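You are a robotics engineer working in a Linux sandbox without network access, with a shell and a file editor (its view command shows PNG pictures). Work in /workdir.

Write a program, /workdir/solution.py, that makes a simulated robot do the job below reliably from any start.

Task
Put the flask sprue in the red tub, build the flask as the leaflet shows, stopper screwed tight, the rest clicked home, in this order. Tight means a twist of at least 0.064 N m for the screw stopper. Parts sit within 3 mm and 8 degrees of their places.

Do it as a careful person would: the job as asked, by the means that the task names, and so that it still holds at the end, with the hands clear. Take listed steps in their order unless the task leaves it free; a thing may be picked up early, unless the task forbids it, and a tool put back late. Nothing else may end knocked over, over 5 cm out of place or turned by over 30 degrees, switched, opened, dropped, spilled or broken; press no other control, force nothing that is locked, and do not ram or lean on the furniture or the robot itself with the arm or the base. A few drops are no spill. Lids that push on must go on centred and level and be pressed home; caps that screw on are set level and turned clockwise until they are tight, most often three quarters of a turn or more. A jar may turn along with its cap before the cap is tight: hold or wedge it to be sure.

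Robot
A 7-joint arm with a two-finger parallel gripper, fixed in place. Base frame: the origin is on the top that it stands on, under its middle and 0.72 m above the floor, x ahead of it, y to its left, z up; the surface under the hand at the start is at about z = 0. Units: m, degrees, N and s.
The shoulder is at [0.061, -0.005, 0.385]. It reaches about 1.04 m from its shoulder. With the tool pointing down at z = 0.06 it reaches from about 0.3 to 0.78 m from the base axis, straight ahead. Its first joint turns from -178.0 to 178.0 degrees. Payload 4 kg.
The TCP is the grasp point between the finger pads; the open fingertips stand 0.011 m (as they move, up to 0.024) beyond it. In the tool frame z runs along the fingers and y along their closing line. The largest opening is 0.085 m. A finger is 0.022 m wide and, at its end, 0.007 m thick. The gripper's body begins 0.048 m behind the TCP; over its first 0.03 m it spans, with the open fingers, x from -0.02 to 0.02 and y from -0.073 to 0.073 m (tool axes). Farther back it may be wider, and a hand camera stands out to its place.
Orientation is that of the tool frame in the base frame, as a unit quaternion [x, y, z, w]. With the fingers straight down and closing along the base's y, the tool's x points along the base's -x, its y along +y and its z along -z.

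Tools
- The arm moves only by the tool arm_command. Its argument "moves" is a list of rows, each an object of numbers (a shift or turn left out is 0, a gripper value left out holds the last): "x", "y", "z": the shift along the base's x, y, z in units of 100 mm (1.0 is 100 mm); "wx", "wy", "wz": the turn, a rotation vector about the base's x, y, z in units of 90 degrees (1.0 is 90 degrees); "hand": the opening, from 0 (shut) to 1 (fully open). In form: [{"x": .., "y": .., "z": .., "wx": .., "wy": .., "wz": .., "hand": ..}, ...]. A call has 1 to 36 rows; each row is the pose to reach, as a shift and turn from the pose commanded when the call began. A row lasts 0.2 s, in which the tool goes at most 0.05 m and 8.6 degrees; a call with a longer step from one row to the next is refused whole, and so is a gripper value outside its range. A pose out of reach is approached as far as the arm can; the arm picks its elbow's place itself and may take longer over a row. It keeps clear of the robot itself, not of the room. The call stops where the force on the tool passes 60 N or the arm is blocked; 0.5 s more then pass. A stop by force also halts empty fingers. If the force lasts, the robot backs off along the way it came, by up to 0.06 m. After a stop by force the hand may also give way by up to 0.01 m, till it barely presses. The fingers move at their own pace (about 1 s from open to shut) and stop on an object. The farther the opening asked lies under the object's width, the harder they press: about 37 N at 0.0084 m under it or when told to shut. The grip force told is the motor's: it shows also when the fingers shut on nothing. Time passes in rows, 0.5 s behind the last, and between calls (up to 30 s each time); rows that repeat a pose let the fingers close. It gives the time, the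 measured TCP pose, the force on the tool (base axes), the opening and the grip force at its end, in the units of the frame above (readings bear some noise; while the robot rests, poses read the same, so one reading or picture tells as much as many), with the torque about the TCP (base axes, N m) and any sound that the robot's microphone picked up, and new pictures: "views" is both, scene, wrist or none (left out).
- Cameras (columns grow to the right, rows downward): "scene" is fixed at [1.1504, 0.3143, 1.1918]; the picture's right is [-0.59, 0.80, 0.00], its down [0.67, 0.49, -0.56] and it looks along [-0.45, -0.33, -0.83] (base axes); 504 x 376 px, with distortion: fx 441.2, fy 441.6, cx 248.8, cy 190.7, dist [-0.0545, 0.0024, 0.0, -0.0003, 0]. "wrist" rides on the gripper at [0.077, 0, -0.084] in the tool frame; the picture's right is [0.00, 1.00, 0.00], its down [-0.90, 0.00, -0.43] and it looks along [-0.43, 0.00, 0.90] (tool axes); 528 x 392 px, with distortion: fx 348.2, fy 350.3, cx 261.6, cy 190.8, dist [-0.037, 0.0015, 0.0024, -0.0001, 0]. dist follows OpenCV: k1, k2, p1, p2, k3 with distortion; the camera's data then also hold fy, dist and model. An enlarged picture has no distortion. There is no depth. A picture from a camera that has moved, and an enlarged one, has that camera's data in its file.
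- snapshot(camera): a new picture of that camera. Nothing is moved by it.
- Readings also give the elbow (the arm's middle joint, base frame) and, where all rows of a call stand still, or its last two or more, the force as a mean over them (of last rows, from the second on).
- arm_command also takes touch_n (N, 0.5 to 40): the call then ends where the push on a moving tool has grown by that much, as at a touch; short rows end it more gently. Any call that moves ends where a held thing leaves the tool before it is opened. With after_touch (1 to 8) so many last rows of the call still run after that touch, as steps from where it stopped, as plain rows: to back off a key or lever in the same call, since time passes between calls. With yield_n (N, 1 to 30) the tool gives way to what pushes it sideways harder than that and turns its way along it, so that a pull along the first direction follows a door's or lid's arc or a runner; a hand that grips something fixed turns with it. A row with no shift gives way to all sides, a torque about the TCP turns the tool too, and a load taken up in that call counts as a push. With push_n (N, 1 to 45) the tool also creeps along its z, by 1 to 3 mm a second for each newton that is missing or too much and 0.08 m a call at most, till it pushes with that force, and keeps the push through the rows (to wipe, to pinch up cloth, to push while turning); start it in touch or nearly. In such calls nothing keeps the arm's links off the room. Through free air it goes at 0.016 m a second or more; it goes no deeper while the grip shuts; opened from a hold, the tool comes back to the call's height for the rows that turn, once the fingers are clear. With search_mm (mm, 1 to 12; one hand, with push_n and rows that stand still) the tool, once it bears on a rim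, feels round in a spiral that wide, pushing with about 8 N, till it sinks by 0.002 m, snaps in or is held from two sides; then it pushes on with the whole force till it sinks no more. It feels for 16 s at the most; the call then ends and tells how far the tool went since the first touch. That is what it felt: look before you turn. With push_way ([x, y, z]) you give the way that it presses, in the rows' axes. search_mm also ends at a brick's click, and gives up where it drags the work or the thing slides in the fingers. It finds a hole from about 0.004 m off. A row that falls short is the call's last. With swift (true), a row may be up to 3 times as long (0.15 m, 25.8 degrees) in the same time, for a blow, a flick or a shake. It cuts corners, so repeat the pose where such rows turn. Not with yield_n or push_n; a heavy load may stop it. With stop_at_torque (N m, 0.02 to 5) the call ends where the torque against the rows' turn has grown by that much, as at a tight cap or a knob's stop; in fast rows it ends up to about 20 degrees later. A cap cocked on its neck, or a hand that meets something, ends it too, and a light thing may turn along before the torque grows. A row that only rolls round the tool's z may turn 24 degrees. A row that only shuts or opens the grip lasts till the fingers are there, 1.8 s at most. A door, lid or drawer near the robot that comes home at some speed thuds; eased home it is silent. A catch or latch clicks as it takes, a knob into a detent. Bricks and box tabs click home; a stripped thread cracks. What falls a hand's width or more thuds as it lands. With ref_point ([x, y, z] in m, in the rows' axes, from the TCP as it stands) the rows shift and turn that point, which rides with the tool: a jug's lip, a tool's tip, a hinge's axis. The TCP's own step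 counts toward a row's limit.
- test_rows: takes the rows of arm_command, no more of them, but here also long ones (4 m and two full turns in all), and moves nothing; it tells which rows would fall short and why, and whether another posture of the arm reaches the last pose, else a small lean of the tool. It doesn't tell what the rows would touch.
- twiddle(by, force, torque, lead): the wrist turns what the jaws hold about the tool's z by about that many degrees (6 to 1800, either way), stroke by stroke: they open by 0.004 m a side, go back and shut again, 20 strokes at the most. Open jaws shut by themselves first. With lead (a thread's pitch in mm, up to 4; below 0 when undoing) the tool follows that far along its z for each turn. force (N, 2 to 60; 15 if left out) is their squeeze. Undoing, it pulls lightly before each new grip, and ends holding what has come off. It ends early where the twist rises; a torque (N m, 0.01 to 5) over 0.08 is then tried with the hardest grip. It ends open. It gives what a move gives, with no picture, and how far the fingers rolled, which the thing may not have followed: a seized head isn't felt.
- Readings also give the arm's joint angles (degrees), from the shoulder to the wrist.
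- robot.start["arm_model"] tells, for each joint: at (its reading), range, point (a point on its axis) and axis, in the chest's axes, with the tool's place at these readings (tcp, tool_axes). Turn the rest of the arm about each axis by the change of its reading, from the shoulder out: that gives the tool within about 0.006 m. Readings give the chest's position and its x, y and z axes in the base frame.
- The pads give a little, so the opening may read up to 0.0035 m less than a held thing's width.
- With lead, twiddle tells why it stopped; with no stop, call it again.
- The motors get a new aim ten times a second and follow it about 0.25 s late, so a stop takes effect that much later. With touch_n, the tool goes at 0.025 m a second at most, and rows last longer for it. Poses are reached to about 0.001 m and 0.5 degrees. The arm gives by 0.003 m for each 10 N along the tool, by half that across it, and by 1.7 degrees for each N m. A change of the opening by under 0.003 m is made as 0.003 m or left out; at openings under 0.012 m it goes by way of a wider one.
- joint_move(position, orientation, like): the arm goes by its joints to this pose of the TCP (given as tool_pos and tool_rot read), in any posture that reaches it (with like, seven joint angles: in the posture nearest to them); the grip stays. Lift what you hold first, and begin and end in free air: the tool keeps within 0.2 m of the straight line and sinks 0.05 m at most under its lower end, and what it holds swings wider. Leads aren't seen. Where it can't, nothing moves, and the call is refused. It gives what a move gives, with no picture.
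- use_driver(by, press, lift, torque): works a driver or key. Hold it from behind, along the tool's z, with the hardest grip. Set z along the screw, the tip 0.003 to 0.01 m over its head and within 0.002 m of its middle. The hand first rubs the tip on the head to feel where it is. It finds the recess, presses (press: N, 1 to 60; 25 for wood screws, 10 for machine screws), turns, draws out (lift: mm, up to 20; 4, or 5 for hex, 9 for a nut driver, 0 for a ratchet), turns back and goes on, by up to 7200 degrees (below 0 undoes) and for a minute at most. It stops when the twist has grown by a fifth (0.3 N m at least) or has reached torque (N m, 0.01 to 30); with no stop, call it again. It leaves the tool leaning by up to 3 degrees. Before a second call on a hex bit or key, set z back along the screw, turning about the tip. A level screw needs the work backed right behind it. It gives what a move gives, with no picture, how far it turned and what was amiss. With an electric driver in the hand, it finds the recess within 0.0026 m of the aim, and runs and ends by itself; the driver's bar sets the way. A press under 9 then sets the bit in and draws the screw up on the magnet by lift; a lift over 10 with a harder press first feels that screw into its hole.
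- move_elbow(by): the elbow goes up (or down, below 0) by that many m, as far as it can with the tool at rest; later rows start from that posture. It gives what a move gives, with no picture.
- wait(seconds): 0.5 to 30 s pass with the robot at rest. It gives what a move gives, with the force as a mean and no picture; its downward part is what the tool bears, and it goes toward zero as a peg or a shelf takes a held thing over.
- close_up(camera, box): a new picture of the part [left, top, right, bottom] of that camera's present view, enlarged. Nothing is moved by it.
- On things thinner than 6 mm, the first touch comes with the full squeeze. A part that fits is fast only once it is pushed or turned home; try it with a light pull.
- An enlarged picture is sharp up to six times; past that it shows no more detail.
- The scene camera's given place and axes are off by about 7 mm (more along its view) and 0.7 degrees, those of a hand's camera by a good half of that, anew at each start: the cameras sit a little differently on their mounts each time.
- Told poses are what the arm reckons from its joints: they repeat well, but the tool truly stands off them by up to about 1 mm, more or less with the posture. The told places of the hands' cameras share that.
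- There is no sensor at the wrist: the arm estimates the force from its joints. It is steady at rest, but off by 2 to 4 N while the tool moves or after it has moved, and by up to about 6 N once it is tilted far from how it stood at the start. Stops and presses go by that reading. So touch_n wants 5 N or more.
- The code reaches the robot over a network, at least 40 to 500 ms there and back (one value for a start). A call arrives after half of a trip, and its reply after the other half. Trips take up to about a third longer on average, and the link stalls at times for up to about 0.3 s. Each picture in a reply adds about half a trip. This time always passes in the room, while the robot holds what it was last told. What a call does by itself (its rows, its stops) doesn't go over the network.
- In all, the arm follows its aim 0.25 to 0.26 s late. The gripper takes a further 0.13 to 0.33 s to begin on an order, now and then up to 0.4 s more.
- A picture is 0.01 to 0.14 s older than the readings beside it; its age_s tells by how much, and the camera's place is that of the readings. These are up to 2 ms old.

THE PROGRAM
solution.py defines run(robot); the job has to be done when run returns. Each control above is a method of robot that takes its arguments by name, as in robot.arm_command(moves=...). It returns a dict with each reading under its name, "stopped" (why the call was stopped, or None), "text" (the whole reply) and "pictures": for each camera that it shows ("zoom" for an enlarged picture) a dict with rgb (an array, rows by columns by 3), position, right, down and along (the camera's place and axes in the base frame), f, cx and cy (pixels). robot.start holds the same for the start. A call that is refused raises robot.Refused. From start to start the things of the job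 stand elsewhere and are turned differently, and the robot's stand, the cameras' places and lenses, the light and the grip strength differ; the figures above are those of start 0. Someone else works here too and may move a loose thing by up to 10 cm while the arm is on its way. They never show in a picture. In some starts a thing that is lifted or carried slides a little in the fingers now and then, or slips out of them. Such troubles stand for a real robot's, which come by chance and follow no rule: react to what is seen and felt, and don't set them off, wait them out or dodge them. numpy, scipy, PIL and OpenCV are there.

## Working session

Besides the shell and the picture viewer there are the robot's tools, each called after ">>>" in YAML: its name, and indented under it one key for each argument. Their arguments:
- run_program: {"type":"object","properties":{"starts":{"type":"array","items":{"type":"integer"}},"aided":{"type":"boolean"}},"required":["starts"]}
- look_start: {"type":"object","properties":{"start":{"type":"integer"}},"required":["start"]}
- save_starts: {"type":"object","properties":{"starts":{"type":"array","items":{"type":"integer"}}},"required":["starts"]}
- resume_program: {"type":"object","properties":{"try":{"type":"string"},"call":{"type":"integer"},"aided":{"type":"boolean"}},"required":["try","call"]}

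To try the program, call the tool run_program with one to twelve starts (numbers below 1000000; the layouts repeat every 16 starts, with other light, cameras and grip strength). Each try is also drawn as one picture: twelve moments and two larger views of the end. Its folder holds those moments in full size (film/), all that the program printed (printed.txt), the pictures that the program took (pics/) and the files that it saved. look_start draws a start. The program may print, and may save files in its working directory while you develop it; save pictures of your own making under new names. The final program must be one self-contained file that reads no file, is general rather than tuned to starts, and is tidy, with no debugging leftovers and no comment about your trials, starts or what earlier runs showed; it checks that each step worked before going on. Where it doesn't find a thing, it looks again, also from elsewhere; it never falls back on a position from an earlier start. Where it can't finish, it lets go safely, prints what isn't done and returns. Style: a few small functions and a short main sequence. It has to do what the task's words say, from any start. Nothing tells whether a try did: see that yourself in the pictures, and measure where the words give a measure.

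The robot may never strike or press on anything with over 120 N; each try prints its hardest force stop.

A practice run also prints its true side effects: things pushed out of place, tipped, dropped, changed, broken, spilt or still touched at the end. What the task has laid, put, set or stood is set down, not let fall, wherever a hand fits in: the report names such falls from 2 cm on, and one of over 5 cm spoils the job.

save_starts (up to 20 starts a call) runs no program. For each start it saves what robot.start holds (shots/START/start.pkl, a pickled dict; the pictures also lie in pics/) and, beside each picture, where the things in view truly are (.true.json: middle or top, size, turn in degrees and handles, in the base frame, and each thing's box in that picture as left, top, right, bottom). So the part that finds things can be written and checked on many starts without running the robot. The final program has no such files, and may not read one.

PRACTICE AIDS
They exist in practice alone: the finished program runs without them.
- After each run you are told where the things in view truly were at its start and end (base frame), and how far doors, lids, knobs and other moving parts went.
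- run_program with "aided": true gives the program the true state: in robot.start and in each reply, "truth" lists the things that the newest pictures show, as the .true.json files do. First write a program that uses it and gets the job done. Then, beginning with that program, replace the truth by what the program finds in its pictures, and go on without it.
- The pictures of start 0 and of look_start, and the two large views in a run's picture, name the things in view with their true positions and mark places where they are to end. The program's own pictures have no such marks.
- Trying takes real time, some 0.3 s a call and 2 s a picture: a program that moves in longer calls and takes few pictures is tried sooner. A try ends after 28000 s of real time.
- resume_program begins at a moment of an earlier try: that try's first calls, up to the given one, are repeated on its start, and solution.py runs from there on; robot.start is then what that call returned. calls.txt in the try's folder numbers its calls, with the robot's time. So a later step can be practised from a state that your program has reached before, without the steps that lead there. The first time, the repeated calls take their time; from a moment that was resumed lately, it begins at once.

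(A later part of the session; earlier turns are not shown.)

```bash
cd /workdir && cat src/50_handle.py src/60_job.py
```

```text
# ---------------------------------------------------------------- handling parts

class Bench:
    """What is known of the table, at whose middle the fixed camera looks: where the things are and which parts are built in."""

    def __init__(self, robot):
        position, along = (np.array(robot.start["pictures"]["scene"][key]) for key in ("position", "along"))
        self.middle = position - along * position[2] / along[2]
        self.table = hull(self.middle + 0.12 * ROUND)
        self.things, self.built, self.surveyed, self.pried = {}, [], False, False

    def loose(self):
        return [name for name in PARTS if name not in self.built]

    def require(self, *names):
        for name in names:
            if name not in self.things:
                raise Trouble(f"the {name} was not found")

    def handle_yaw(self):
        """The leaflet shows the handle towards the fixture's edge that is on the reader's right."""
        edge = self.things["fixture"].yaw
        return edge + 90 * round((self.things["leaflet"].yaw + 90 - edge) / 90)

    def obstacles_for(self, name, but):
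        """The obstacles, with the flask as high as it will be when this part's turn comes."""
        flask = Thing(self.things["fixture"].at + 0.014 * UP, self.handle_yaw())
        index = list(PARTS).index(name)
        return np.vstack([obstacles(self.things, but), columns("foot" if index < 3 else "liner" if index < 6 else "shell", flask)])


def draw_in(arm, bench):
    """Bring the hand over the table, near the shoulder, where the arm has room to change its posture."""
    swing = bearing(bench.middle - SHOULDER)
    axes = turn(UP, swing - bearing(arm.position - SHOULDER)) @ arm.axes
    arm.follow([(np.r_[arm.position[:2], 0.42], arm.axes), (SHOULDER * [1, 1, 0] + 0.35 * heading(swing) + 0.42 * UP, axes)])


def survey(arm, bench):
    """Look over the whole table for the loose things, from more places if one is missing."""
    things, views = bench.things, []
    for count in range(1, 19):
        travel(arm, *next_station(bench.table, views, obstacles(things)), obstacles(things), 0.085)
        views.append(arm.look())
        if count > 2 and "fixture" not in things:
            things.update({name: calibrate(arm, thing) for name, thing in find_fittings(views, bench.table, ["fixture"]).items()})
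        views = [view.remount(arm.mount) for view in views]
        if not bench.surveyed:
            bench.table = find_table(views, bench.middle, things.get("fixture"))
        if count in (10, 14, 18):
            things.update(find_fittings(views, bench.table, ["tub", "leaflet"]))
            for name in bench.loose():
                things.pop(name, None)
            things.update(find_parts(views, bench.table, bench.loose(), things))
            if all(name in things for name in [*FITTINGS, *bench.loose()]):
                break
    bench.require(*FITTINGS)
    bench.surveyed = True


def look_for(arm, bench, name):
    """Find the part again from well above where it was."""
    spot = bench.things[name].at
    axes = attitude(bearing(spot - SHOULDER) + 90)
    travel(arm, np.r_[spot[:2], 0.2 + PARTS[name].height], axes, obstacles(bench.things), 0.085)
    found = find_parts([arm.look()], hull(spot + 0.01 * ROUND), [name], bench.things)
    if not found:
        raise Trouble(f"the {name} is not where it was")
    bench.things.update(found)


def locate(arm, name, thing, within=0.01):
    """Where the part is exactly, from a close look at where it should be."""
    part = PARTS[name]
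    view = arm.look(thing.point(part.tip), 2 * part.radius + 0.04)
    found, sharp = fit([view], part.section, thing, on_table(thing, within))
    if sharp < part.sharp or np.linalg.norm(found.point(part.tip) - thing.point(part.tip)) > 1.3 * within:
        raise Trouble(f"the {name} is not where it was")
    return found


def check_grip(arm):
    if not arm.gripping() or arm.holding in PARTS and abs(arm.opening - PARTS[arm.holding].width) > 0.005:
        raise Trouble(f"the {arm.holding} is not held")


def pick_up(arm, bench, name, yaw, lean):
    part, things = PARTS[name], bench.things
    above = (0.06 if things[name].lying else max(0.04, part.height - part.tip + 0.015)) * UP
    position, axes = grip_pose(part, things[name], yaw, lean)
    travel(arm, position + above, axes, obstacles(things), part.opening)
    things[name] = locate(arm, name, things[name])
    position, axes = grip_pose(part, things[name], yaw, lean)
    arm.settle(position + above - 0.005 * UP, axes)
    arm.move(position, axes, step=0.005, touch_n=9)
    if arm.position[2] > position[2] + 0.002:
        raise Trouble(f"the fingers met something on their way to the {name}")
    things[name] = locate(arm, name, things[name], within=0.004)
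    arm.move(*grip_pose(part, things[name], yaw, lean))
    arm.grip(max(part.width - (0.009 if part.height > 0.1 else 0.005), 0.0))
    arm.holding, arm.hold = name, things.pop(name).seen_from(arm.position, arm.axes)
    arm.hold.at[1] -= arm.hold.point(part.tip)[1] + part.aside
    arm.rise(0.03, step=0.008)
    check_grip(arm)


def measure_hold(arm):
    """See how the part sits in the fingers now."""
    part, thing = PARTS[arm.holding], arm.hold.carried_to(arm.position, arm.axes)
    view = arm.look(thing.point(part.tip), 2 * part.radius + 0.03)
    (_, unmoved), (found, sharp) = (fit([view], part.section, thing, shifts(*(by * arm.axes.T[::2]))) for by in (0.001, 0.007))
    if sharp > max(part.sharp, 1.4 * unmoved):
        arm.hold = found.seen_from(arm.position, arm.axes)


def underside(arm):
    return arm.hold.carried_to(arm.position, arm.axes).at[2]


def lower(arm, height):
    """Lower the held part until it bears on something, or is a little under this height."""
    arm.rise(min(height - 0.003 - underside(arm), 0.0), step=0.004, touch_n=6)


def let_go(arm, bench):
    name, place = arm.holding, arm.hold.carried_to(arm.position, arm.axes)
    arm.grip(PARTS[name].opening)
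    bench.things[name], arm.holding = Thing(place.at, place.yaw), None
    arm.rise(0.05, step=0.015)


def put_down(arm, bench, place):
    """Stand the held part on the table. One that hangs askew in the fingers meets it early, with its edge."""
    name = arm.holding
    position, axes = carrying(arm.hold, place)
    travel(arm, position + 0.035 * UP, axes, obstacles(bench.things))
    check_grip(arm)
    lower(arm, -0.012)
    if underside(arm) > 0.005 + 0.25 * PARTS[name].radius:
        raise Trouble(f"something is in the way of the {name}")
    let_go(arm, bench)
    bench.things[name] = place
    look_for(arm, bench, name)


def stage(arm, bench, name, spared=()):
    """Stand the part where the hand can take it from straight above; first those that are in the way of that."""
    part, things = PARTS[name], bench.things

    def grips_without(*names):
        return grips(name, things[name], obstacles(things, but=[name, *names]))

    while not grips_without():
        near = {other: np.linalg.norm(things[other].at - things[name].point(part.tip)) for other in bench.loose()
                if other in things and other not in (name, *spared)}
        near = [other for other in sorted(near, key=near.get) if near[other] < 0.3]
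        if not grips_without(*near):
            raise Trouble(f"the hand cannot get at the {name}")
        spared = (*spared, max(near, key=lambda other: len(grips_without(other))))
        stage(arm, bench, spared[-1], (*spared, name))
    blocks = bench.obstacles_for(name, but=[] if spared else [name])
    for _, *grip in grips_without():
        hold = things[name].seen_from(*grip_pose(part, things[name], *grip))
        place = free_place(name, hold, bench.table, blocks, near=[things[name].at, things["fixture"].at])
        if place:
            pick_up(arm, bench, name, *grip)
            return put_down(arm, bench, place)
    raise Trouble(f"there is no free place for the {name}")


def clear_fixture(arm, bench):
    """Move the parts that the hand could not get at beside the finished flask."""
    for index, name in enumerate(bench.loose()):
        if name in bench.things:
            thing, blocks = bench.things[name], bench.obstacles_for(name, but=bench.loose()[:index + 1])
            near = np.linalg.norm(thing.at - bench.things["fixture"].at) < 0.1 + PARTS[name].radius
            if near and PARTS[name].height > 0.04 or not any(grip[0] > 0.6 * ENOUGH for grip in grips(name, thing, blocks)):
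                stage(arm, bench, name)


def fetch(arm, bench, name, *goal):
    """Take the part from straight above, with a grip that also suits the goal, if there is one."""
    for _ in range(3):
        if name == "shell" and not bench.things[name].lying:
            measure_shell(arm, bench, PARTS[name].height)
        free, *grip = best_grip(PARTS[name], [bench.things[name], *goal], obstacles(bench.things, but=[name]))
        if free > 0.6 * ENOUGH and not bench.things[name].lying:
            return pick_up(arm, bench, name, *grip)
        stage(arm, bench, name)
    raise Trouble(f"the hand cannot get at the {name}")


# ---------------------------------------------------------------- the sprue

def look_round(arm, bench, thing, top, size):
    """Two close views of a standing thing from opposite sides, with the open fingers well over its top."""
    views, swing = [], bearing(thing.at - SHOULDER)
    first = 90 if wrap(yaw_and_lean(arm.axes)[0] - swing) > 0 else -90
    for yaw in (first, -first):
        travel(arm, np.r_[thing.at[:2], top + 0.05], attitude(swing + yaw), obstacles(bench.things), 0.085)
        views.append(arm.look(np.r_[thing.at[:2], top], size))
    return views


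def find_handle(views, shell):
    """The yaw at which a narrow bar of the shell's colour stands out from it, and how clearly."""
    yaws = np.arange(0.0, 360.0, 0.5)
    ahead, left = (np.array([heading(yaw + by) for yaw in yaws])[:, None] for by in (0, 90))
    bar = shell.at + 0.134 * UP + ahead * np.linspace(0.056, 0.078, 10)[:, None]
    scores = 0.0
    for view in views:
        colour = np.maximum(view.likeness("mint"), view.likeness("teal"))
        own, *beside = (np.mean([view.sample(colour, bar + by * left).mean(axis=1) for by in offsets], axis=0)
                        for offsets in (np.linspace(-0.007, 0.007, 8), np.linspace(0.008, 0.012, 4), np.linspace(-0.012, -0.008, 4)))
        scores += np.maximum(own - np.maximum(*beside), 0)
    near = np.abs(wrap(yaws - yaws[np.argmax(scores)])) < 8
    return bearing(np.maximum(scores[near] - scores.max() / 2, 0) @ ahead[near, 0]), scores.max()


def measure_shell(arm, bench, top):
    """Find the standing shell's axis and handle."""
    shell = bench.things["shell"]
    views = look_round(arm, bench, shell, top, 0.16)
    shell, sharp = fit(views, PARTS["shell"].section, shell, on_table(shell, 0.012))
    yaw, clear = find_handle(views, shell)
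    if sharp < PARTS["shell"].sharp or clear < 0.2:
        raise Trouble("the shell is not where it was")
    bench.things["shell"] = Thing(shell.at, yaw)


def pry_pose(shell, towards, side):
    """Fingers astride the sprue's post, leaning so that their ends bear on the shell's rim; also that point of the rim."""
    axes = attitude(towards, 25) if side > 0 else attitude(towards + 180, -25)
    rim = shell.point(0.195) + 0.019 * heading(towards)
    return rim - axes @ [0.006 * side, 0.0, 0.0244], axes, rim


def pry_sprue(arm, bench, towards, side):
    """Grip the sprue by its post and lever it out over the shell's rim."""
    shell = bench.things["shell"]
    position, axes, rim = pry_pose(shell, towards, side)
    travel(arm, position + 0.07 * UP, axes, obstacles(bench.things), 0.022)
    locate(arm, "shell", shell, within=0.003)
    arm.move(position + 0.008 * UP, axes, step=0.005, touch_n=9)
    locate(arm, "shell", shell, within=0.003)
    arm.move(position + 0.008 * UP, axes)
    arm.grip(0.014)
    arm.rise(-0.02, step=0.002, touch_n=10)
    if not arm.stopped or abs(arm.position[2] - position[2]) > 0.005:
        raise Trouble("the fingers did not find the shell's rim")
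    arm.rise(-0.003, step=0.002)
    arm.grip(0.0)
    if not arm.gripping():
        raise Trouble("the sprue's post is not between the fingers")
    arm.heard.clear()
    lever = turn(np.cross(UP, heading(towards)), 1.5)
    for _ in range(8):
        if not arm.has_heard("pop"):
            arm.move(rim + lever @ (arm.position - rim), lever @ arm.axes, step=0.002)
    if not arm.has_heard("pop"):
        raise Trouble("the sprue did not come loose")
    bench.pried = True
    arm.holding, arm.hold = "sprue", Thing(shell.point(0.1845)).seen_from(arm.position, arm.axes)
    arm.rise(0.03, step=0.005)


def look_at_tub(arm, bench):
    """A picture from over the tub; from other sides too if it is not where it was."""
    things = bench.things
    for yaw in (0, 75, -75, 0):
        spot = things["tub"].at
        travel(arm, spot + 0.3 * UP, attitude(bearing(spot - SHOULDER) + yaw, 5), obstacles(things), 0.085)
        view = arm.look()
        found = find_fittings([view], hull(spot + 0.01 * ROUND), ["tub"])
        things.update(found)
        if found and np.linalg.norm(things["tub"].at - spot) < 0.02:
            return view
    raise Trouble("the tub is not where it was")


def sprue_in_tub(arm, bench):
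    view, tub = look_at_tub(arm, bench), bench.things["tub"]
    floor = tub.at + level_grid((-0.056, -0.056), (0.056, 0.056), 0.015, cell=0.001) @ tub.axes.T
    return (view.sample(view.tones[..., 1], floor) < -0.1).sum() > 100


def put_in_tub(arm, bench):
    """Set the held sprue down on the floor of the tub."""
    things = bench.things
    look_at_tub(arm, bench)
    position, axes = max((carrying(arm.hold, Thing(things["tub"].at + 0.004 * UP, yaw)) for yaw in range(0, 360, 15)),
                         key=lambda pose: ease(pose, 0.03, obstacles(things, but=["tub"])))
    travel(arm, position + 0.07 * UP, axes, obstacles(things))
    check_grip(arm)
    arm.move(position + 0.015 * UP, axes, step=0.005, touch_n=8)
    lower(arm, -0.005)
    if underside(arm) > 0.025:
        raise Trouble("the sprue did not reach the tub's floor")
    arm.grip(0.03)
    arm.holding = None
    arm.rise(0.07, step=0.015)


def take_sprue(arm, bench):
    """Pry along the sprue's crossbar, which runs towards the handle, so that the fingertips go down beside it."""
    bench.require("shell")
    for _ in range(3):
        if not bench.things["shell"].lying:
            measure_shell(arm, bench, 0.248)
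            shell, blocks = bench.things["shell"], obstacles(bench.things, but=["shell"])
            free, *way = max((ease(pry_pose(shell, *way)[:2], 0.016, blocks), *way)
                             for way in itertools.product((shell.yaw, shell.yaw + 180), (1, -1)))
            if free > ENOUGH:
                return pry_sprue(arm, bench, *way)
        stage(arm, bench, "shell")
    raise Trouble("the hand cannot get at the sprue")


def remove_sprue(arm, bench):
    if not bench.pried:
        take_sprue(arm, bench)
    if arm.holding:
        put_in_tub(arm, bench)
    if not sprue_in_tub(arm, bench):
        raise Trouble("the sprue is not in the tub")


# ---------------------------------------------------------------- building

def measure_part(arm, bench, name):
    """Find the part that was just put on the flask; returns how far it stands over its seat."""
    part, thing = PARTS[name], bench.things[name]
    views = look_round(arm, bench, thing, thing.at[2] + part.height, 2 * part.radius + 0.03)
    thing, sharp = fit(views, part.section, thing, shifts(*(0.005 * np.eye(3))))
    if sharp < part.sharp:
        bench.built.remove(name)
        del bench.things[name]
        raise Trouble(f"the {name} is not on the flask")
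    bench.things[name] = Thing(thing.at, bench.things[name].yaw)
    return thing.at[2] - part.seat


def push_home(arm, part):
    """Push the part down, harder each time if it is to click and has not, then ease off."""
    for force in part.snap * np.array([1.0, 1.4, 1.8]) if part.snap else [8.0]:
        if not arm.has_heard("snap"):
            arm.push(min(float(force), 42.0), rows=8)
    arm.push(2, rows=5)


def press(arm, bench, name):
    """Press the part down with the fingertips."""
    part, thing = PARTS[name], bench.things[name]
    reach = part.height + fingertip(part.press)
    travel(arm, thing.at + (reach + 0.03) * UP, attitude(yaw_and_lean(arm.axes)[0]), obstacles(bench.things))
    arm.grip(part.press)
    arm.rise(part.seat - 0.002 + reach - arm.position[2], step=0.003, touch_n=6)
    push_home(arm, part)
    bench.things[name] = Thing(np.r_[thing.at[:2], max(arm.position[2] - reach, part.seat)], thing.yaw)
    arm.rise(0.04)


def set_on(arm, bench, name, place):
    """Lower the held part into the flask, feeling for the way in if it bears on a rim."""
    part = PARTS[name]
    position, axes = carrying(arm.hold, place)
    above = (part.entry + 0.008 - place.at[2]) * UP
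    travel(arm, position + above, axes, obstacles(bench.things))
    check_grip(arm)
    measure_hold(arm)
    position, axes = carrying(arm.hold, place)
    arm.settle(position + above, axes)
    for slid in (0.0025, 0.0025, 0.008, 0.008):
        lower(arm, part.release)
        if underside(arm) < part.release + slid or not arm.gripping():
            return
        arm.push(8, rows=3, search_mm=4)
        arm.push(2, rows=3)
        if underside(arm) > part.release + slid:
            arm.move(np.r_[position[:2], arm.position[2] + 0.002], step=0.002)
    raise Trouble(f"the {name} does not go in")


def put_on(arm, bench, name, place):
    """Bring the part to the flask and let go of it there."""
    part = PARTS[name]
    if name == "shell":
        fetch(arm, bench, name, place)
    else:
        fetch(arm, bench, name)
        place = best_turn(part, arm.hold, place.at, obstacles(bench.things, but=["fixture", *bench.built]))[1]
    set_on(arm, bench, name, place)
    if part.snap and part.release == part.seat and arm.gripping():
        push_home(arm, part)
    let_go(arm, bench)


def add_part(arm, bench, name):
    """Put the part on the flask, press it home and see that it is. One that fell and is not on the table may be on the flask."""
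    part, things = PARTS[name], bench.things
    if name not in bench.built:
        base = things["foot" if name == "shell" else bench.built[-1] if bench.built else "fixture"]
        place = Thing(np.r_[base.at[:2], part.release], bench.handle_yaw())
        arm.heard.clear()
        if name in things:
            put_on(arm, bench, name, place)
        things.setdefault(name, place)
        bench.built.append(name)
    for _ in range(3):
        if part.press is not None and not arm.has_heard("snap"):
            press(arm, bench, name)
        home = measure_part(arm, bench, name) < 0.002 + (name == "stopper") * (part.release - part.seat)
        if home and (arm.has_heard("snap") or not part.snap):
            return
    if not home:
        raise Trouble(f"the {name} is not home")
    print(f"The {name} is down on its seat, but no click was heard.")


def grip_flask(arm, bench, tip, width, yaw):
    """Grip the flask on its axis, with the fingertips at this height."""
    position = np.r_[bench.things["shell"].at[:2], tip + fingertip(width)]
    axes = attitude(bearing(position - SHOULDER) + yaw)
    travel(arm, position + 0.045 * UP, axes, obstacles(bench.things), width + 0.014)
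    arm.settle(position, axes)


def roll(arm, by, **options):
    arm.follow([(arm.position, turn(UP, angle) @ arm.axes) for angle in np.linspace(0, by, int(abs(by) / 2.5) + 2)[1:]], **options)


def tighten(arm, bench):
    """One stroke on the stopper, under a push that wedges the flask in its nest; true if the twist ended it early."""
    part = PARTS["stopper"]
    grip_flask(arm, bench, part.seat + part.tip, part.width, 40)
    arm.grip(part.width - 0.009)
    arm.push(10, rows=3)
    before = yaw_and_lean(arm.axes)[0]
    roll(arm, -80, push_n=10, push_way=[0, 0, -1], stop_at_torque=0.2)
    stuck = "torque" in (arm.stopped or "") and wrap(before - yaw_and_lean(arm.axes)[0]) < 15
    arm.push(2, rows=3)
    arm.grip(part.opening)
    arm.rise(0.04)
    return stuck


def screw_stopper(arm, bench):
    """Screw the stopper down until it twice withstands far more than the twist asked, or takes the flask along."""
    part, things = PARTS["stopper"], bench.things
    add_part(arm, bench, "stopper")
    if things["stopper"].at[2] > part.seat + 0.002:
        grip_flask(arm, bench, part.release + part.tip, part.width, 60)
        arm.read(arm.robot.twiddle(by=660, force=15, torque=0.075, lead=3))
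        arm.rise(0.03)
        things["stopper"] = Thing(np.r_[things["stopper"].at[:2], part.seat])
    measure_shell(arm, bench, part.seat + part.height)
    held = 0
    for _ in range(16):
        before, stuck = things["shell"].yaw, tighten(arm, bench)
        measure_shell(arm, bench, part.seat + part.height)
        held = held + 1 if stuck or wrap(before - things["shell"].yaw) > 4.0 else 0
        if held == 2:
            break
    if held < 2 or measure_part(arm, bench, "stopper") > 0.002:
        raise Trouble("the stopper is not tight")


def align_handle(arm, bench):
    """Turn the flask in its nest until the handle points as the leaflet shows."""
    for _ in range(4):
        measure_shell(arm, bench, PARTS["stopper"].seat + PARTS["stopper"].height)
        off = wrap(bench.handle_yaw() - bench.things["shell"].yaw)
        if abs(off) < 3.0:
            return
        grip_flask(arm, bench, 0.1945, 0.062, -off / 2)
        arm.grip(0.053)
        roll(arm, off)
        arm.grip(0.076)
        arm.rise(0.05)
    raise Trouble("the handle does not point as the leaflet shows")


def recover(arm, bench):
    """Free the hand without dropping anything and lift it clear."""
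    name = arm.holding
    if name in PARTS and arm.gripping():
        arm.rise(0.04)
        place = free_place(name, arm.hold, bench.table, bench.obstacles_for(name, but=[]), [arm.position * [1, 1, 0]])
        if place:
            with contextlib.suppress(Trouble):
                return put_down(arm, bench, place)
    if arm.holding and arm.gripping():
        lower(arm, -0.012)
    arm.holding = None
    arm.grip(min(arm.opening + 0.008, 0.085))
    arm.rise(0.05)


def attempt(step, arm, bench, *arguments):
    """Do the step; after a mishap, free the hand, look over the table and try again."""
    for left in (4, 3, 2, 1, 0):
        try:
            if (left < 4 or not bench.surveyed) and not arm.holding:
                survey(arm, bench)
            return step(arm, bench, *arguments)
        except (Trouble, arm.robot.Refused):
            if not (left and arm.holding == "sprue" and arm.gripping()):
                recover(arm, bench)
            if not left:
                raise


def run(robot):
    arm, bench = Arm(robot), Bench(robot)
    try:
        draw_in(arm, bench)
        attempt(remove_sprue, arm, bench)
        for name in PARTS:
            if name == "liner":
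                attempt(clear_fixture, arm, bench)
            if name == "stopper":
                attempt(screw_stopper, arm, bench)
                attempt(align_handle, arm, bench)
            else:
                attempt(add_part, arm, bench, name)
    except (Trouble, robot.Refused) as trouble:
        print(f"Not finished: {trouble}. Not built in: {', '.join(bench.loose()) or 'nothing'}.")
    arm.rise(0.08)
```

```bash
cd /workdir && cat src/45_find.py; cat dev/trace.py; cat dev/travelsim.py; cat tmp/t6.py; cat dev/brief.sh dev/odd.sh dev/log.sh
```

```text
# ---------------------------------------------------------------- finding things

def square(half):
    return lambda ahead, left: np.maximum(np.abs(ahead), np.abs(left)) - half


def ring(inner, outer):
    return lambda ahead, left: np.maximum(np.hypot(ahead, left) - outer, inner - np.hypot(ahead, left))


def side_view(part):
    """The shape of a part that lies on its side."""
    heights = np.linspace(0, part.height, 40)
    rim = part.section[np.flatnonzero(part.section[:, 1] == 0)[-1]:np.argmax(part.section[:, 1]) + 1]
    radii = np.interp(heights, rim[:, 1], rim[:, 0])
    return lambda ahead, left: np.maximum(np.abs(left) - np.interp(ahead + part.height / 2, heights, radii),
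                                          np.abs(ahead) - part.height / 2)


def leaflet_foot(ahead, left):
    """The shape of the strip along the leaflet's lower edge; what lies behind it does not count."""
    return np.where(ahead > -0.03, np.maximum(ahead, np.abs(left) - 0.21), 1.0)


def matches(views, area, colour, level, shape, reach, yaws=(0.0,), count=1, margin=0.12):
    """The places (score, point, yaw) in the area where this shape, on this level, has the colour and stands out from the table."""
    corners = area.reshape(-1, 2)
    grid = level_grid(corners.min(axis=0) - 0.2, corners.max(axis=0) + 0.2, level)
    weights = [((view.origin[2] - level) / np.linalg.norm(view.origin - grid, axis=2)) ** 8 for view in views]
    shown = sum(weight * view.sample(view.free, grid) for view, weight in zip(views, weights)) + 0.002
    own, wood = (sum(weight * view.sample(view.likeness(name), grid) for view, weight in zip(views, weights)) / shown
                 for name in (colour, "wood"))
    reach, scores = np.ceil(reach / CELL + 6) * CELL, []
    for yaw in yaws:
        local = level_grid((-reach, -reach), (reach + CELL / 2,) * 2) @ turn(UP, yaw)
        outside = shape(local[..., 0], local[..., 1])
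        core, rim = (mask / mask.sum() for mask in (outside < -0.0005, (outside > 0.003) & (outside < 0.011)))
        scores.append(cv2.filter2D(own, -1, core - 0.7 * rim) * (0.6 + 0.4 * cv2.filter2D(wood, -1, rim)))
    best, found = np.max(scores, axis=0), []
    while len(found) < count and best.max() > 0.1:
        cell = np.unravel_index(np.argmax(best), best.shape)
        if inside(area, grid[cell]) > -margin:
            found.append((best[cell], grid[cell] * [1, 1, 0], yaws[np.argmax([score[cell] for score in scores])]))
        best[np.linalg.norm(grid - grid[cell], axis=2) < 0.025] = -1.0
    return found


FITTINGS = {
    "fixture": dict(colour="black", level=0.006, shape=square(0.065), reach=0.093, yaws=range(0, 90, 3)),
    "tub": dict(colour="red", level=0.03, shape=square(0.056), reach=0.08, yaws=range(0, 90, 5)),
    "leaflet": dict(colour="paper", level=0.004, shape=leaflet_foot, reach=0.215, yaws=range(0, 360, 3), margin=-0.03),
}


def find_fittings(views, area, names):
    """The fixture, the tub and the leaflet, as far as the pictures show them."""
    return {name: Thing(at, yaw) for name in names for score, at, yaw in matches(views, area, **FITTINGS[name]) if score > 0.3}


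def silhouette_score(views, part, thing):
    """How much more of the part's colour there is inside its silhouette than just round it."""
    skin = thing.at + (part.section[:, None, :1] * ROUND + part.section[:, None, 1:] * UP).reshape(-1, 3) @ thing.axes.T
    own, shown = np.zeros(3), np.ones(3)
    for view in views:
        rim = np.int32(hull(view.project(skin)).round())
        (left, top), (right, bottom) = np.maximum([rim.min(axis=(0, 1)) - 8, rim.max(axis=(0, 1)) + 8], 0)
        zones = np.zeros_like(view.free[top:bottom, left:right], np.uint8)
        if zones.size:
            cv2.fillConvexPoly(cv2.polylines(zones, [rim - [left, top]], True, 1, 10), rim - [left, top], 2)
            own += np.bincount(zones.ravel(), view.likeness(part.colour)[top:bottom, left:right].ravel(), 3)
            shown += np.bincount(zones.ravel(), view.free[top:bottom, left:right].ravel(), 3)
    return (own / shown) @ [0, -1, 1]


def slide_to_silhouette(views, part, thing):
    """Slide and turn the thing over the table while its silhouette fits better; returns (score, thing)."""
    best = silhouette_score(views, part, thing), thing
    for step in part.radius * np.array([0.5, 0.5, 0.25, 0.25, 0.12, 0.12, 0.06]):
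        tries = [twisted(best[1], part.height / 2, sign * twist) for twist in on_table(best[1], step) for sign in (1, -1)]
        best = max([best, *((silhouette_score(views, part, other), other) for other in tries)], key=lambda pair: pair[0])
    return best


def sightings(views, area, name, count):
    """The likeliest places of a part, by its colour and then by its outline, as (score, thing)."""
    part = PARTS[name]
    widest = part.section[part.section[:, 0] > 0.8 * part.radius]
    outer, level = widest[np.argmax(widest[:, 1])]
    hollow = part.section[:, 0].min() if part.aside else 0.0
    guesses = [(score, Thing(at)) for score, at, _ in
               matches(views, area, part.colour, level, ring(hollow or -1.0, outer), outer, count=count)]
    if name == "shell":
        guesses += [(score, Thing(at + part.radius * UP - part.height / 2 * heading(yaw), yaw, 90.0, 61.0)) for score, at, yaw in
                    matches(views, area, part.colour, part.radius, side_view(part), 0.11, range(0, 360, 5))]
        guesses = [slide_to_silhouette(views, part, thing) for _, thing in guesses]
    found = []
    for score, thing in guesses:
        top = thing.point(part.height)[None, None]
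        near = sorted((view for view in views if view.sample(view.free, top)[0, 0] > 0.5),
                      key=lambda view: np.linalg.norm(view.origin - top))[:2]
        if near:
            thing, sharp = max((fit([view], part.section, thing, on_table(thing, 0.008)) for view in near), key=lambda pair: pair[1])
            found.append((score + 2 * sharp, thing))
    return found


def on_table(thing, by):
    """The freedoms of a thing that rests on a level surface."""
    return shifts([by, 0, 0], [0, by, 0]) + (turns([0, 0, 10 * by]) if thing.lying else [])


def covers(name, thing, point):
    spots = np.array(columns(name, thing))
    return (np.linalg.norm(spots[:, :2] - point[:2], axis=1) < spots[:, 2] - 0.004).any()


def find_parts(views, area, names, things, count=3):
    """The named parts, each at its likeliest place that nothing else takes up."""
    seen = [(score, name, thing) for name in names for score, thing in sightings(views, area, name, count)]
    found = {}
    for score, name, thing in sorted(seen, key=lambda entry: -entry[0]):
        taken = any(covers(other, there, thing.point(0.01)) for other, there in {**things, **found}.items()
                    if other not in names or other in found)
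        if score > 0.45 and name not in found and not taken:
            found[name] = thing
    return found


# ---------------------------------------------------------------- calibration

def bolts(x, y, yaw):
    return np.array([[x, y, 0.0093] + 0.0752 * heading(yaw + corner) for corner in (45, 135, 225, 315)])


def bright_spots(view):
    """The middles of the bright spots that are as large and as round as a bolt's head."""
    grey, scale = cv2.GaussianBlur(view.rgb.min(axis=2), (0, 0), 0.7), view.picture["f"] / view.origin[2]
    window = np.ones((int(0.016 * scale) | 1,) * 2)
    top, ground = cv2.dilate(grey, window), cv2.morphologyEx(grey, cv2.MORPH_OPEN, window)
    _, _, boxes, middles = cv2.connectedComponentsWithStats(np.uint8((grey > (top + ground) / 2) & (top > 1.5 * ground + 10)))
    return [middle for (_, _, wide, high, size), middle in zip(boxes, middles)
            if 25e-6 < size / scale ** 2 < 130e-6 and max(wide, high) < 1.5 * min(wide, high) and size > 0.55 * wide * high]


def calibrate(arm, fixture):
    """Measure the fixture and the camera's mount together, from the four bolts as seen from five poses."""
    seen, swing = [], bearing(fixture.at - SHOULDER)
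    for aside, height, yaw in ((0.06, 0.31, -90), (0, 0.2, -90), (0, 0.2, 0), (0, 0.2, 90), (-0.06, 0.31, 90)):
        travel(arm, fixture.at + aside * heading(swing + 90) + height * UP, attitude(swing + yaw), np.array(STAND[:2]))
        view = arm.look(fixture.at, 0.19)
        seen += [(view, number, spot) for spot in bright_spots(view)
                 for number, bolt in enumerate(bolts(*fixture.at[:2], fixture.yaw))
                 if np.linalg.norm(view.on_level(spot, bolt[2]) - bolt) < 0.02]

    def misses(guess):
        pixels = [view.remount(guess[3:]).project(bolts(*guess[:3])[number]) - spot for view, number, spot in seen]
        return np.r_[np.ravel(pixels), guess[3:6] / 0.013, guess[6:] / 0.023]

    guess = np.r_[fixture.at[:2], fixture.yaw, arm.mount]
    for loss in ("soft_l1", "cauchy"):
        guess = least_squares(misses, guess, x_scale=[1e-3, 1e-3, 0.1] + [1e-3] * 6, loss=loss).x
    if (np.abs(misses(guess)[:-6].reshape(-1, 2)).max(axis=1, initial=0) < 1.5).sum() < 9:
        raise Trouble("the fixture's bolts were not seen")
    arm.mount = guess[3:]
    return Thing(np.r_[guess[:2], 0.0], guess[2])


import pickle, time, traceback, functools
NAMES={'flask foot':'foot','liner cushion':'cushion','steel liner':'liner','rubber collar':'collar','tea strainer':'strainer','small flask shell':'shell','neck gasket':'gasket','screw stopper':'stopper','stopper spring':'spring','pouring button':'button','inner cup':'inner cup','flask cup':'cup','red tub':'tub','leaflet':'leaflet','flask sprue':'sprue'}
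RAW={}; STATE={'n':0,'t':0,'calls':0,'arm':None,'bench':None,'pic':0}; LOGF=open('log.txt','w')
def log(*a):
    print('%3d %4.0f'%(STATE['calls'],STATE['t']),*a,file=LOGF,flush=True)
def mm(v): return '('+' '.join('%.1f'%(x*1e3) for x in np.ravel(v))+')'
def fmt(v):
    if isinstance(v,Thing): return mm(v.at)+'y%.0f'%v.yaw+('t%.1f'%np.degrees(np.arccos(min(1,v.axes[2,2]))) if v.axes[2,2]<0.9999 else '')
    if isinstance(v,(float,np.floating)): return '%.4g'%v
    if isinstance(v,(tuple,list)): return '['+', '.join(fmt(x) for x in v[:4])+']'
    if isinstance(v,(str,int,np.integer,np.bool_)) or v is None: return str(v)
    return ''
def true(name):
    if name=='stopper' and 'shell' in RAW and 'stopper' in STATE['bench'].built: return true1(name)+' shell y%s'%RAW['shell']['yaw']
    return true1(name)
def true1(name):
    t=RAW.get(name)
    if not t or 'centre' not in t: return ''
    c=np.array(t['centre'],float)
    if name in PARTS and t['tilt']<45: c=c-UP*PARTS[name].height/2-(0.0175*heading(t['yaw']) if name=='shell' else 0)
    return 'TRUE%s y%s t%s'%(mm(c),t['yaw'],t['tilt'])
def slide(call,r):
    arm=STATE['arm']; n=arm.holding if arm else None
    if 'tool_pos' not in r or not r.get('truth'): return
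    t=next((t for t in r['truth'] if NAMES[t['name']]==n),None)
    if not n: STATE['in']=None
    if not t: return
    ax=Rotation.from_quat(r['tool_rot']).as_matrix(); c=(np.array(t['centre'])-r['tool_pos'])@ax; old=STATE.get('in')
    if old and old[0]==n and np.linalg.norm(c-old[1])>0.002: log('   ~SLIDE',n,call,'by(tool)',mm(c-old[1]),'by(base)',mm(ax@(c-old[1])),'tilt',old[2],t['tilt'],'z%.0f'%(t['centre'][2]*1e3),'w%.1f sq%.0f'%(r['grip_width']*1e3,r['finger_force']))
    if not old or old[0]!=n or np.linalg.norm(c-old[1])>0.002: STATE['in']=(n,c,t['tilt'])
class Spy:
    def __init__(s,robot): s._r=robot; s.start=robot.start; s.Refused=robot.Refused; s.note(robot.start)
    def note(s,r):
        for t in r.get('truth') or []: RAW[NAMES[t['name']]]=t
        STATE['t']=r.get('t',STATE['t'])
    def __getattr__(s,name):
        def call(**kw):
            STATE['calls']+=1
            try: r=getattr(s._r,name)(**kw)
            except s.Refused as e: STATE['calls']-=1; log('   REFUSED',name,str(e)[:150]); raise
            s.note(r); slide(name,r)
            if name not in('close_up','snapshot'):
                odd=[l[:130] for l in r['text'].split('\n') if not l.startswith(('t:','tool_','wrist_f','torque','grip_w','finger_f','joint','elbow','chest','mean f'))]
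                if STATE['arm'] and STATE['arm'].holding and 'finger_force' in r and r['finger_force']<8 and r['grip_width']>STATE['arm'].asked+0.002 and r['grip_width']<PARTS.get(STATE['arm'].holding,PARTS['foot']).width+0.005: log('   ~SLACK',STATE['arm'].holding,r['finger_force'])
                odd=['touch' if 'as much as was asked' in l else l for l in odd]
                opts={k:v for k,v in kw.items() if k in('push_n','search_mm','by','stop_at_torque')}
                if odd or (opts and set(opts)!={'push_n'}) or opts.get('push_n',0)>10: log('     ',name[:3],opts or '',mm(r['tool_pos']),'F',r['wrist_force'],'w%.1f'%(r['grip_width']*1e3),*odd)
            return r
        return call
def traced(name,what=None):
    f=globals()[name]
    @functools.wraps(f)
    def g(*a,**k):
        arm=STATE['arm']; held=arm.holding if arm else None
        if what=='head': log(name,*[fmt(x) for x in a if fmt(x)])
        try: r=f(*a,**k)
        except Trouble as e:
            if not getattr(e,'told',0): log('!! TROUBLE in',name,':',e,'w%.1f sq%.0f'%(arm.opening*1e3,arm.squeeze)); e.told=1
            raise
        if what!='head':
            n=next((x for x in a if isinstance(x,str)),what or held)
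            log('  ',name,*[fmt(x) for x in a if fmt(x)],'->',fmt(r),'|',fmt(STATE['bench'].things.get(n)) if name in('measure_part','measure_shell','let_go','put_down','look_for') else '',fmt(arm.hold.carried_to(arm.position,arm.axes))+' w%.1f sq%.0f'%(arm.opening*1e3,arm.squeeze) if arm.holding else '',true(n))
        return r
    globals()[name]=g
_fit=fit
def fit(views,section,thing,freedoms):
    r=_fit(views,section,thing,freedoms)
    if not STATE.get('quiet'):
        STATE['pic']+=1; n=next(k for k,p in PARTS.items() if p.section is section)
        log('      fit#%d'%STATE['pic'],n,'moved',mm(r[0].at-thing.at),'sharp %.2f'%r[1])
        pickle.dump(dict(views=[(v.picture,v.hand,v.mountv) for v in views],name=n,before=(thing.at,thing.axes),after=(r[0].at,r[0].axes),freedoms=freedoms,true=RAW.get(n)),open('fit%03d.pkl'%STATE['pic'],'wb'))
    return r
_look=Arm.look
def look(self,*a,**k):
    v=_look(self,*a,**k); v.hand=(self.position,self.axes,self.opening); v.mountv=self.mount; return v
Arm.look=look
_fp=find_parts
def find_parts(views,area,names,things,*a,**k):
    STATE['quiet']=1; r=_fp(views,area,names,things,*a,**k); STATE['quiet']=0; STATE['n']+=1
    pickle.dump(dict(views=[(v.picture,v.hand) for v in views],mount=STATE['arm'].mount,wood=STATE['arm'].wood,table=area,raw=RAW,names=names,things={n:(t.at,t.axes) for n,t in things.items()}),open('parts%d.pkl'%STATE['n'],'wb'))
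    len(views)>1 and log('   found',len(views),'views;',' '.join(n+(fmt(r[n]) if n in r else ' MISSING') for n in names if n not in r or n not in RAW or n=='shell' or np.hypot(*(r[n].at-RAW[n]['centre'])[:2])>0.003)); return r
_cal=calibrate
def calibrate(arm,f):
    r=_cal(arm,f); log('   calibrated',fmt(f),'->',fmt(r),'%.1f'%r.yaw,mm(arm.mount)); return r
def dump(tag):
    b,a=STATE['bench'],STATE['arm']
    log('STATE',tag,repr(dict(things={n:(t.at.round(5).tolist(),t.axes.round(5).tolist()) for n,t in b.things.items()},built=b.built,table=b.table.round(3).tolist() if b.table is not None else None,mount=a.mount.round(6).tolist(),wood=a.wood.round(4).tolist(),extra={k:v for k,v in vars(b).items() if isinstance(v,(bool,set,str,float))})))
_ai=Arm.__init__; _bi=Bench.__init__
def ai(s,robot):
    if 'wrist' not in robot.start.get('pictures',{}): robot.start['pictures']={'wrist':robot.snapshot(camera='wrist')['pictures']['wrist'],'scene':robot.snapshot(camera='scene')['pictures']['scene']}
    _ai(s,robot); STATE['arm']=s
def bi(s,robot): _bi(s,robot); STATE['bench']=s
Arm.__init__=ai; Bench.__init__=bi
for n in ('survey','stage','add_part','remove_sprue','pry_sprue','put_in_tub','screw_stopper','pick_up','recover','align_handle'):
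    if n in globals(): traced(n,'head')
for n,w in (('locate',None),('look_for',None),('measure_hold',None),('put_down',None),('let_go',None),('measure_part',None),('measure_shell','shell'),('press',None),('set_on',None),('find_handle','shell'),('tighten','stopper'),('sprue_in_tub','sprue')):
    if n in globals(): traced(n,w)
for n in ('add_part','remove_sprue'):
    def wrapd(f):
        def g(*a): dump(fmt(a[-1])); return f(*a)
        return g
    globals()[n]=wrapd(globals()[n])
def restore(robot,d):
    arm,bench=Arm(robot),Bench(robot); arm.mount=np.array(d['mount']); arm.wood=np.array(d['wood']) if 'wood' in d else None; bench.built=d['built']; bench.table=np.float32(d['table'])
    bench.things.update({n:Thing(a,axes=np.array(x)) for n,(a,x) in d['things'].items()}); vars(bench).update(d['extra']); return arm,bench
_run=run
def run(robot):
    try: (RESUME if 'RESUME' in globals() else _run)(Spy(robot))
    except Exception as e: log('' if isinstance(e,Trouble) else traceback.format_exc()[-1500:]); print(traceback.format_exc().strip().split('\n')[-1])
    log('END')
exec(open('/workdir/dev/stationsim.py').read().split('if __name__')[0])
exec(open('/workdir/src/50_handle.py').read())
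src=open('/workdir/dev/plansim.py').read(); exec(src[src.index('def full('):src.index("if __name__")])
import sys
FIX[9]=(.351,-.505)
class Sim:
    def __init__(s): s.position=np.array([.5,0,.42]); s.axes=attitude(0); s.joints=posture(s.position,s.axes); s.opening=.085; s.holding=s.hold=None; s.path=[]; s.stopped=None
    def at(s,p,a,k): s.position,s.axes=p,a; s.path.append((p,a,k,s.joints[1]))
    def follow(s,poses,opening=None,**k):
        for p,a in poses: s.joints=posture(p,a,s.joints); s.at(p,a,'f')
        if opening is not None: s.opening=opening
        return True
    def swing(s,goal,near=1.0):
        if np.abs(goal-s.joints).max()>near:
            for j in np.linspace(s.joints,goal,20): s.joints=j; s.at(*stance(j)[:2],'j')
        return True
_t=travel
def travel(arm,p,a,blocks,opening=None,tag=''):
    arm.path=[]; w=max(arm.opening,opening or 0); _t(arm,p,a,blocks,opening); load=load_balls(arm.holding,arm.hold)
    def cl(at,tu):
        b=np.c_[at+load[:,:3]@tu.T,load[:,3]]; return min((b[:,2]-b[:,3]).min(),gap(b,blocks),room(at,tu,w,blocks))
    js=[(cl(x[0],x[1]),x[3]) for x in arm.path if x[2]=='j']
    if js and (min(js)[0]<0.012 or min(j[1] for j in js)<0): OUT.append('%s:%.0f(top%.0f,j2 %.0f)'%(tag,min(js)[0]*1e3,max(x[0][2] for x in arm.path)*1e3,min(j[1] for j in js)))
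    arm.follow([(p,a)])
def pick_up(arm,bench,name,yaw,lean):
    part=PARTS[name]; th=bench.things; p,a=grip_pose(part,th[name],yaw,lean); above=(0.06 if th[name].lying else max(0.04,part.height-part.tip+0.015))*UP
    travel(arm,p+above,a,obstacles(th),part.opening,'to '+name)
    arm.hold=th.pop(name).seen_from(p,a); arm.holding=name; arm.opening=part.width; arm.follow([(p+0.03*UP,a)])
def put_down(arm,bench,place):
    p,a=carrying(arm.hold,place); n=arm.holding; travel(arm,p+0.035*UP,a,obstacles(bench.things),None,'down '+n)
    bench.things[n]=place; arm.holding=None; arm.opening=PARTS[n].opening; arm.follow([(p+0.05*UP,a)])
    travel(arm,np.r_[place.at[:2],0.2+PARTS[n].height],attitude(bearing(place.at-SHOULDER)+90),obstacles(bench.things),0.085,'look '+n)
def measure_shell(*a): pass
def simulate(th,tag):
    global OUT; OUT=[]
    b=Bench.__new__(Bench); b.things=th; b.built=[]; th.pop('sprue',None); arm=Sim()
    b.table=table_of(tag%16)[3]
    try:
        if th['shell'].lying: stage(arm,b,'shell')
        s=th['shell']; ways=[ease(pry_pose(s,*w)[:2],0.016,obstacles(th,but=['shell'])) for w in itertools.product((s.yaw,s.yaw+180),(1,-1))]
        if max(ways)<0.015: OUT.append('PRY %.0f'%(max(ways)*1e3))
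        for name in PARTS:
            if name=='liner': clear_fixture(arm,b)
            if name not in th: b.built.append(name); continue
            part=PARTS[name]; goal=Thing(th['fixture'].at+part.seat*UP,b.handle_yaw())
            fetch(arm,b,name,*([goal] if name=='shell' else []))
            if name!='shell':
                e,goal=best_turn(part,arm.hold,goal.at,obstacles(th,but=b.built+['fixture']))
                if e<0.005: OUT.append('!!tight %s %.0f'%(name,e*1e3))
            p,a=carrying(arm.hold,goal); travel(arm,p+(part.entry+0.008-goal.at[2])*UP,a,obstacles(th),None,'on '+name)
            th[name]=goal; b.built.append(name); arm.holding=None; arm.follow([(p+0.07*UP,a)],0.085)
    except Trouble as e: OUT.append('TROUBLE '+str(e))
    print(tag,*OUT,flush=True)
s=open('/workdir/src/60_job.py').read(); exec(s[s.index('def pry_pose'):s.index('def pry_sprue')])
if __name__=='__main__':
  for k in map(int,sys.argv[1:]): simulate(full(k),k)
exec(open('/workdir/dev/travelsim.py').read().split("if __name__=='__main__':\n  for k in map")[0])
l=[l for l in open('/workdir/runs/049_start41/log.txt') if ' STATE ' in l][0]; d=eval(l[l.index('{'):])
b=Bench.__new__(Bench); b.things={n:Thing(a,axes=np.array(x)) for n,(a,x) in d['things'].items()}; b.built=[]; b.table=np.float32(d['table']); OUT=[]
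print({n:(np.round(t.at,3).tolist(),round(t.yaw)) for n,t in b.things.items() if n in('leaflet','shell','fixture')})
arm=Sim()
def put_down(arm,bench,place):
    p,a=carrying(arm.hold,place); blocks=obstacles(bench.things); travel(arm,p+0.035*UP,a,blocks,None,'down'); load=load_balls(arm.holding,arm.hold)
    for at,ax,k,j2 in arm.path[::2]:
        B=np.c_[at+load[:,:3]@ax.T,load[:,3]]; sh=arm.hold.carried_to(at,ax)
        print(k,np.round(at,3),'base',np.round(sh.at,2),'tilt %.0f'%np.degrees(np.arccos(sh.axes[2,2])),'gap %.3f'%gap(B,blocks),np.round(posture(at,ax)).astype(int))
stage(arm,b,'shell'); print(OUT)
#!/bin/bash
# brief log: no fit/locate lines
d=$(ls -d /workdir/runs/*_start${1:-*} | tail -1); grep -v -E ' STATE |fit#|  locate |  let_go|  put_down| touch$|[0-9] pick_up|  measure_hold|find_handle' $d/log.txt | cut -c1-${W:-170}
#!/bin/bash
# only the odd lines of a run
for d in /workdir/runs/$1; do echo "== $(basename $d)"; grep -E 'TROUBLE|SLIDE|SLACK|REFUSED|search_mm|left the|MISSING|Traceback|out of reach|blocked|thud|crack|tighten|align_handle' $d/log.txt | sed "s/arm {'push_n': 8, 'search_mm': 4}/search/; s/the tool went since the first touch://; s/stopped in row [0-9]*://; s/  */ /g" | cut -c1-${W:-150}; done
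#!/bin/bash
# usage: log.sh [start] ; newest run of that start
d=$(ls -d /workdir/runs/*_start${1:-*} | tail -1); grep -v ' STATE ' $d/log.txt | cut -c1-${W:-220}
```

```bash
cd /workdir; ls runs | tail -30
```

```text
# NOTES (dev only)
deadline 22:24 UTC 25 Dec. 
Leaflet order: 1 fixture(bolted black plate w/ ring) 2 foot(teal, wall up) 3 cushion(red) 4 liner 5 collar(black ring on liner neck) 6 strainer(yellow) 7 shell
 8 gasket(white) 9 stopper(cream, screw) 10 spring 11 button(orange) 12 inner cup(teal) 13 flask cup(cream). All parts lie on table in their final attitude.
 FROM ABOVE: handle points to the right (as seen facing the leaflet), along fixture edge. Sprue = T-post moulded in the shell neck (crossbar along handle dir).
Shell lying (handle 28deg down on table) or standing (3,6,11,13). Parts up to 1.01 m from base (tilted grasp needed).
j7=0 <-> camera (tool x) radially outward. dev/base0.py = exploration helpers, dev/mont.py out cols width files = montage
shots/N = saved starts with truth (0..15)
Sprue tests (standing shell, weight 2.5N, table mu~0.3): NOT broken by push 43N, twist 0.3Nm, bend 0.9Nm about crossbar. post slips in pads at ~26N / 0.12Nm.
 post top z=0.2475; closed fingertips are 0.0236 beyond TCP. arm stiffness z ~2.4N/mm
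Profiles mm (r,z): foot base r49 z0-8, wall 41.4-43.2 top20, floor~5, inner ring 21.8-24.2 top14.2 | cushion r20.5 chamf 19@20 dish 13@20,12@17 | liner r39, shoulder flat r27.2@155.3, neck r19 top169 inner 14.8/16.2
 collar 27/19.4 h10 | strainer flange 19.1 z30-36,18.2@37, inner13, body14.4 | spring 6.6/4.2 h20 | inner cup 25, 23.2@30 | gasket 22/16.4 h8 | stopper r21 z11-25 recess 12.4/11.4 floor20 hole7
 button 11, 10@16 | cup 34.6 z0-22, 28.8@50, 27.1@52.  Fixture bolts at +-53.2mm (bright hex tops z~8) -> hand-eye calibration targets (need lateral offsets too).
close_up returns no readings. Real time ~0.25 s per sim s + 2 s/picture. Elbow wanders when rolling the tool in rows; joint_move(like) resets.
045_start11
045_start13
045_start19
045_start22
045_start27
045_start29
045_start3
045_start6
046_start33
046_start35
046_start36
046_start38
046_start39
046_start40
046_start41
046_start43
046_start44
046_start45
046_start46
046_start47
049_start1011
049_start1013
049_start1017
049_start1037
049_start33
049_start41
049_start44
049_start45
050_start1011
050_start44
```

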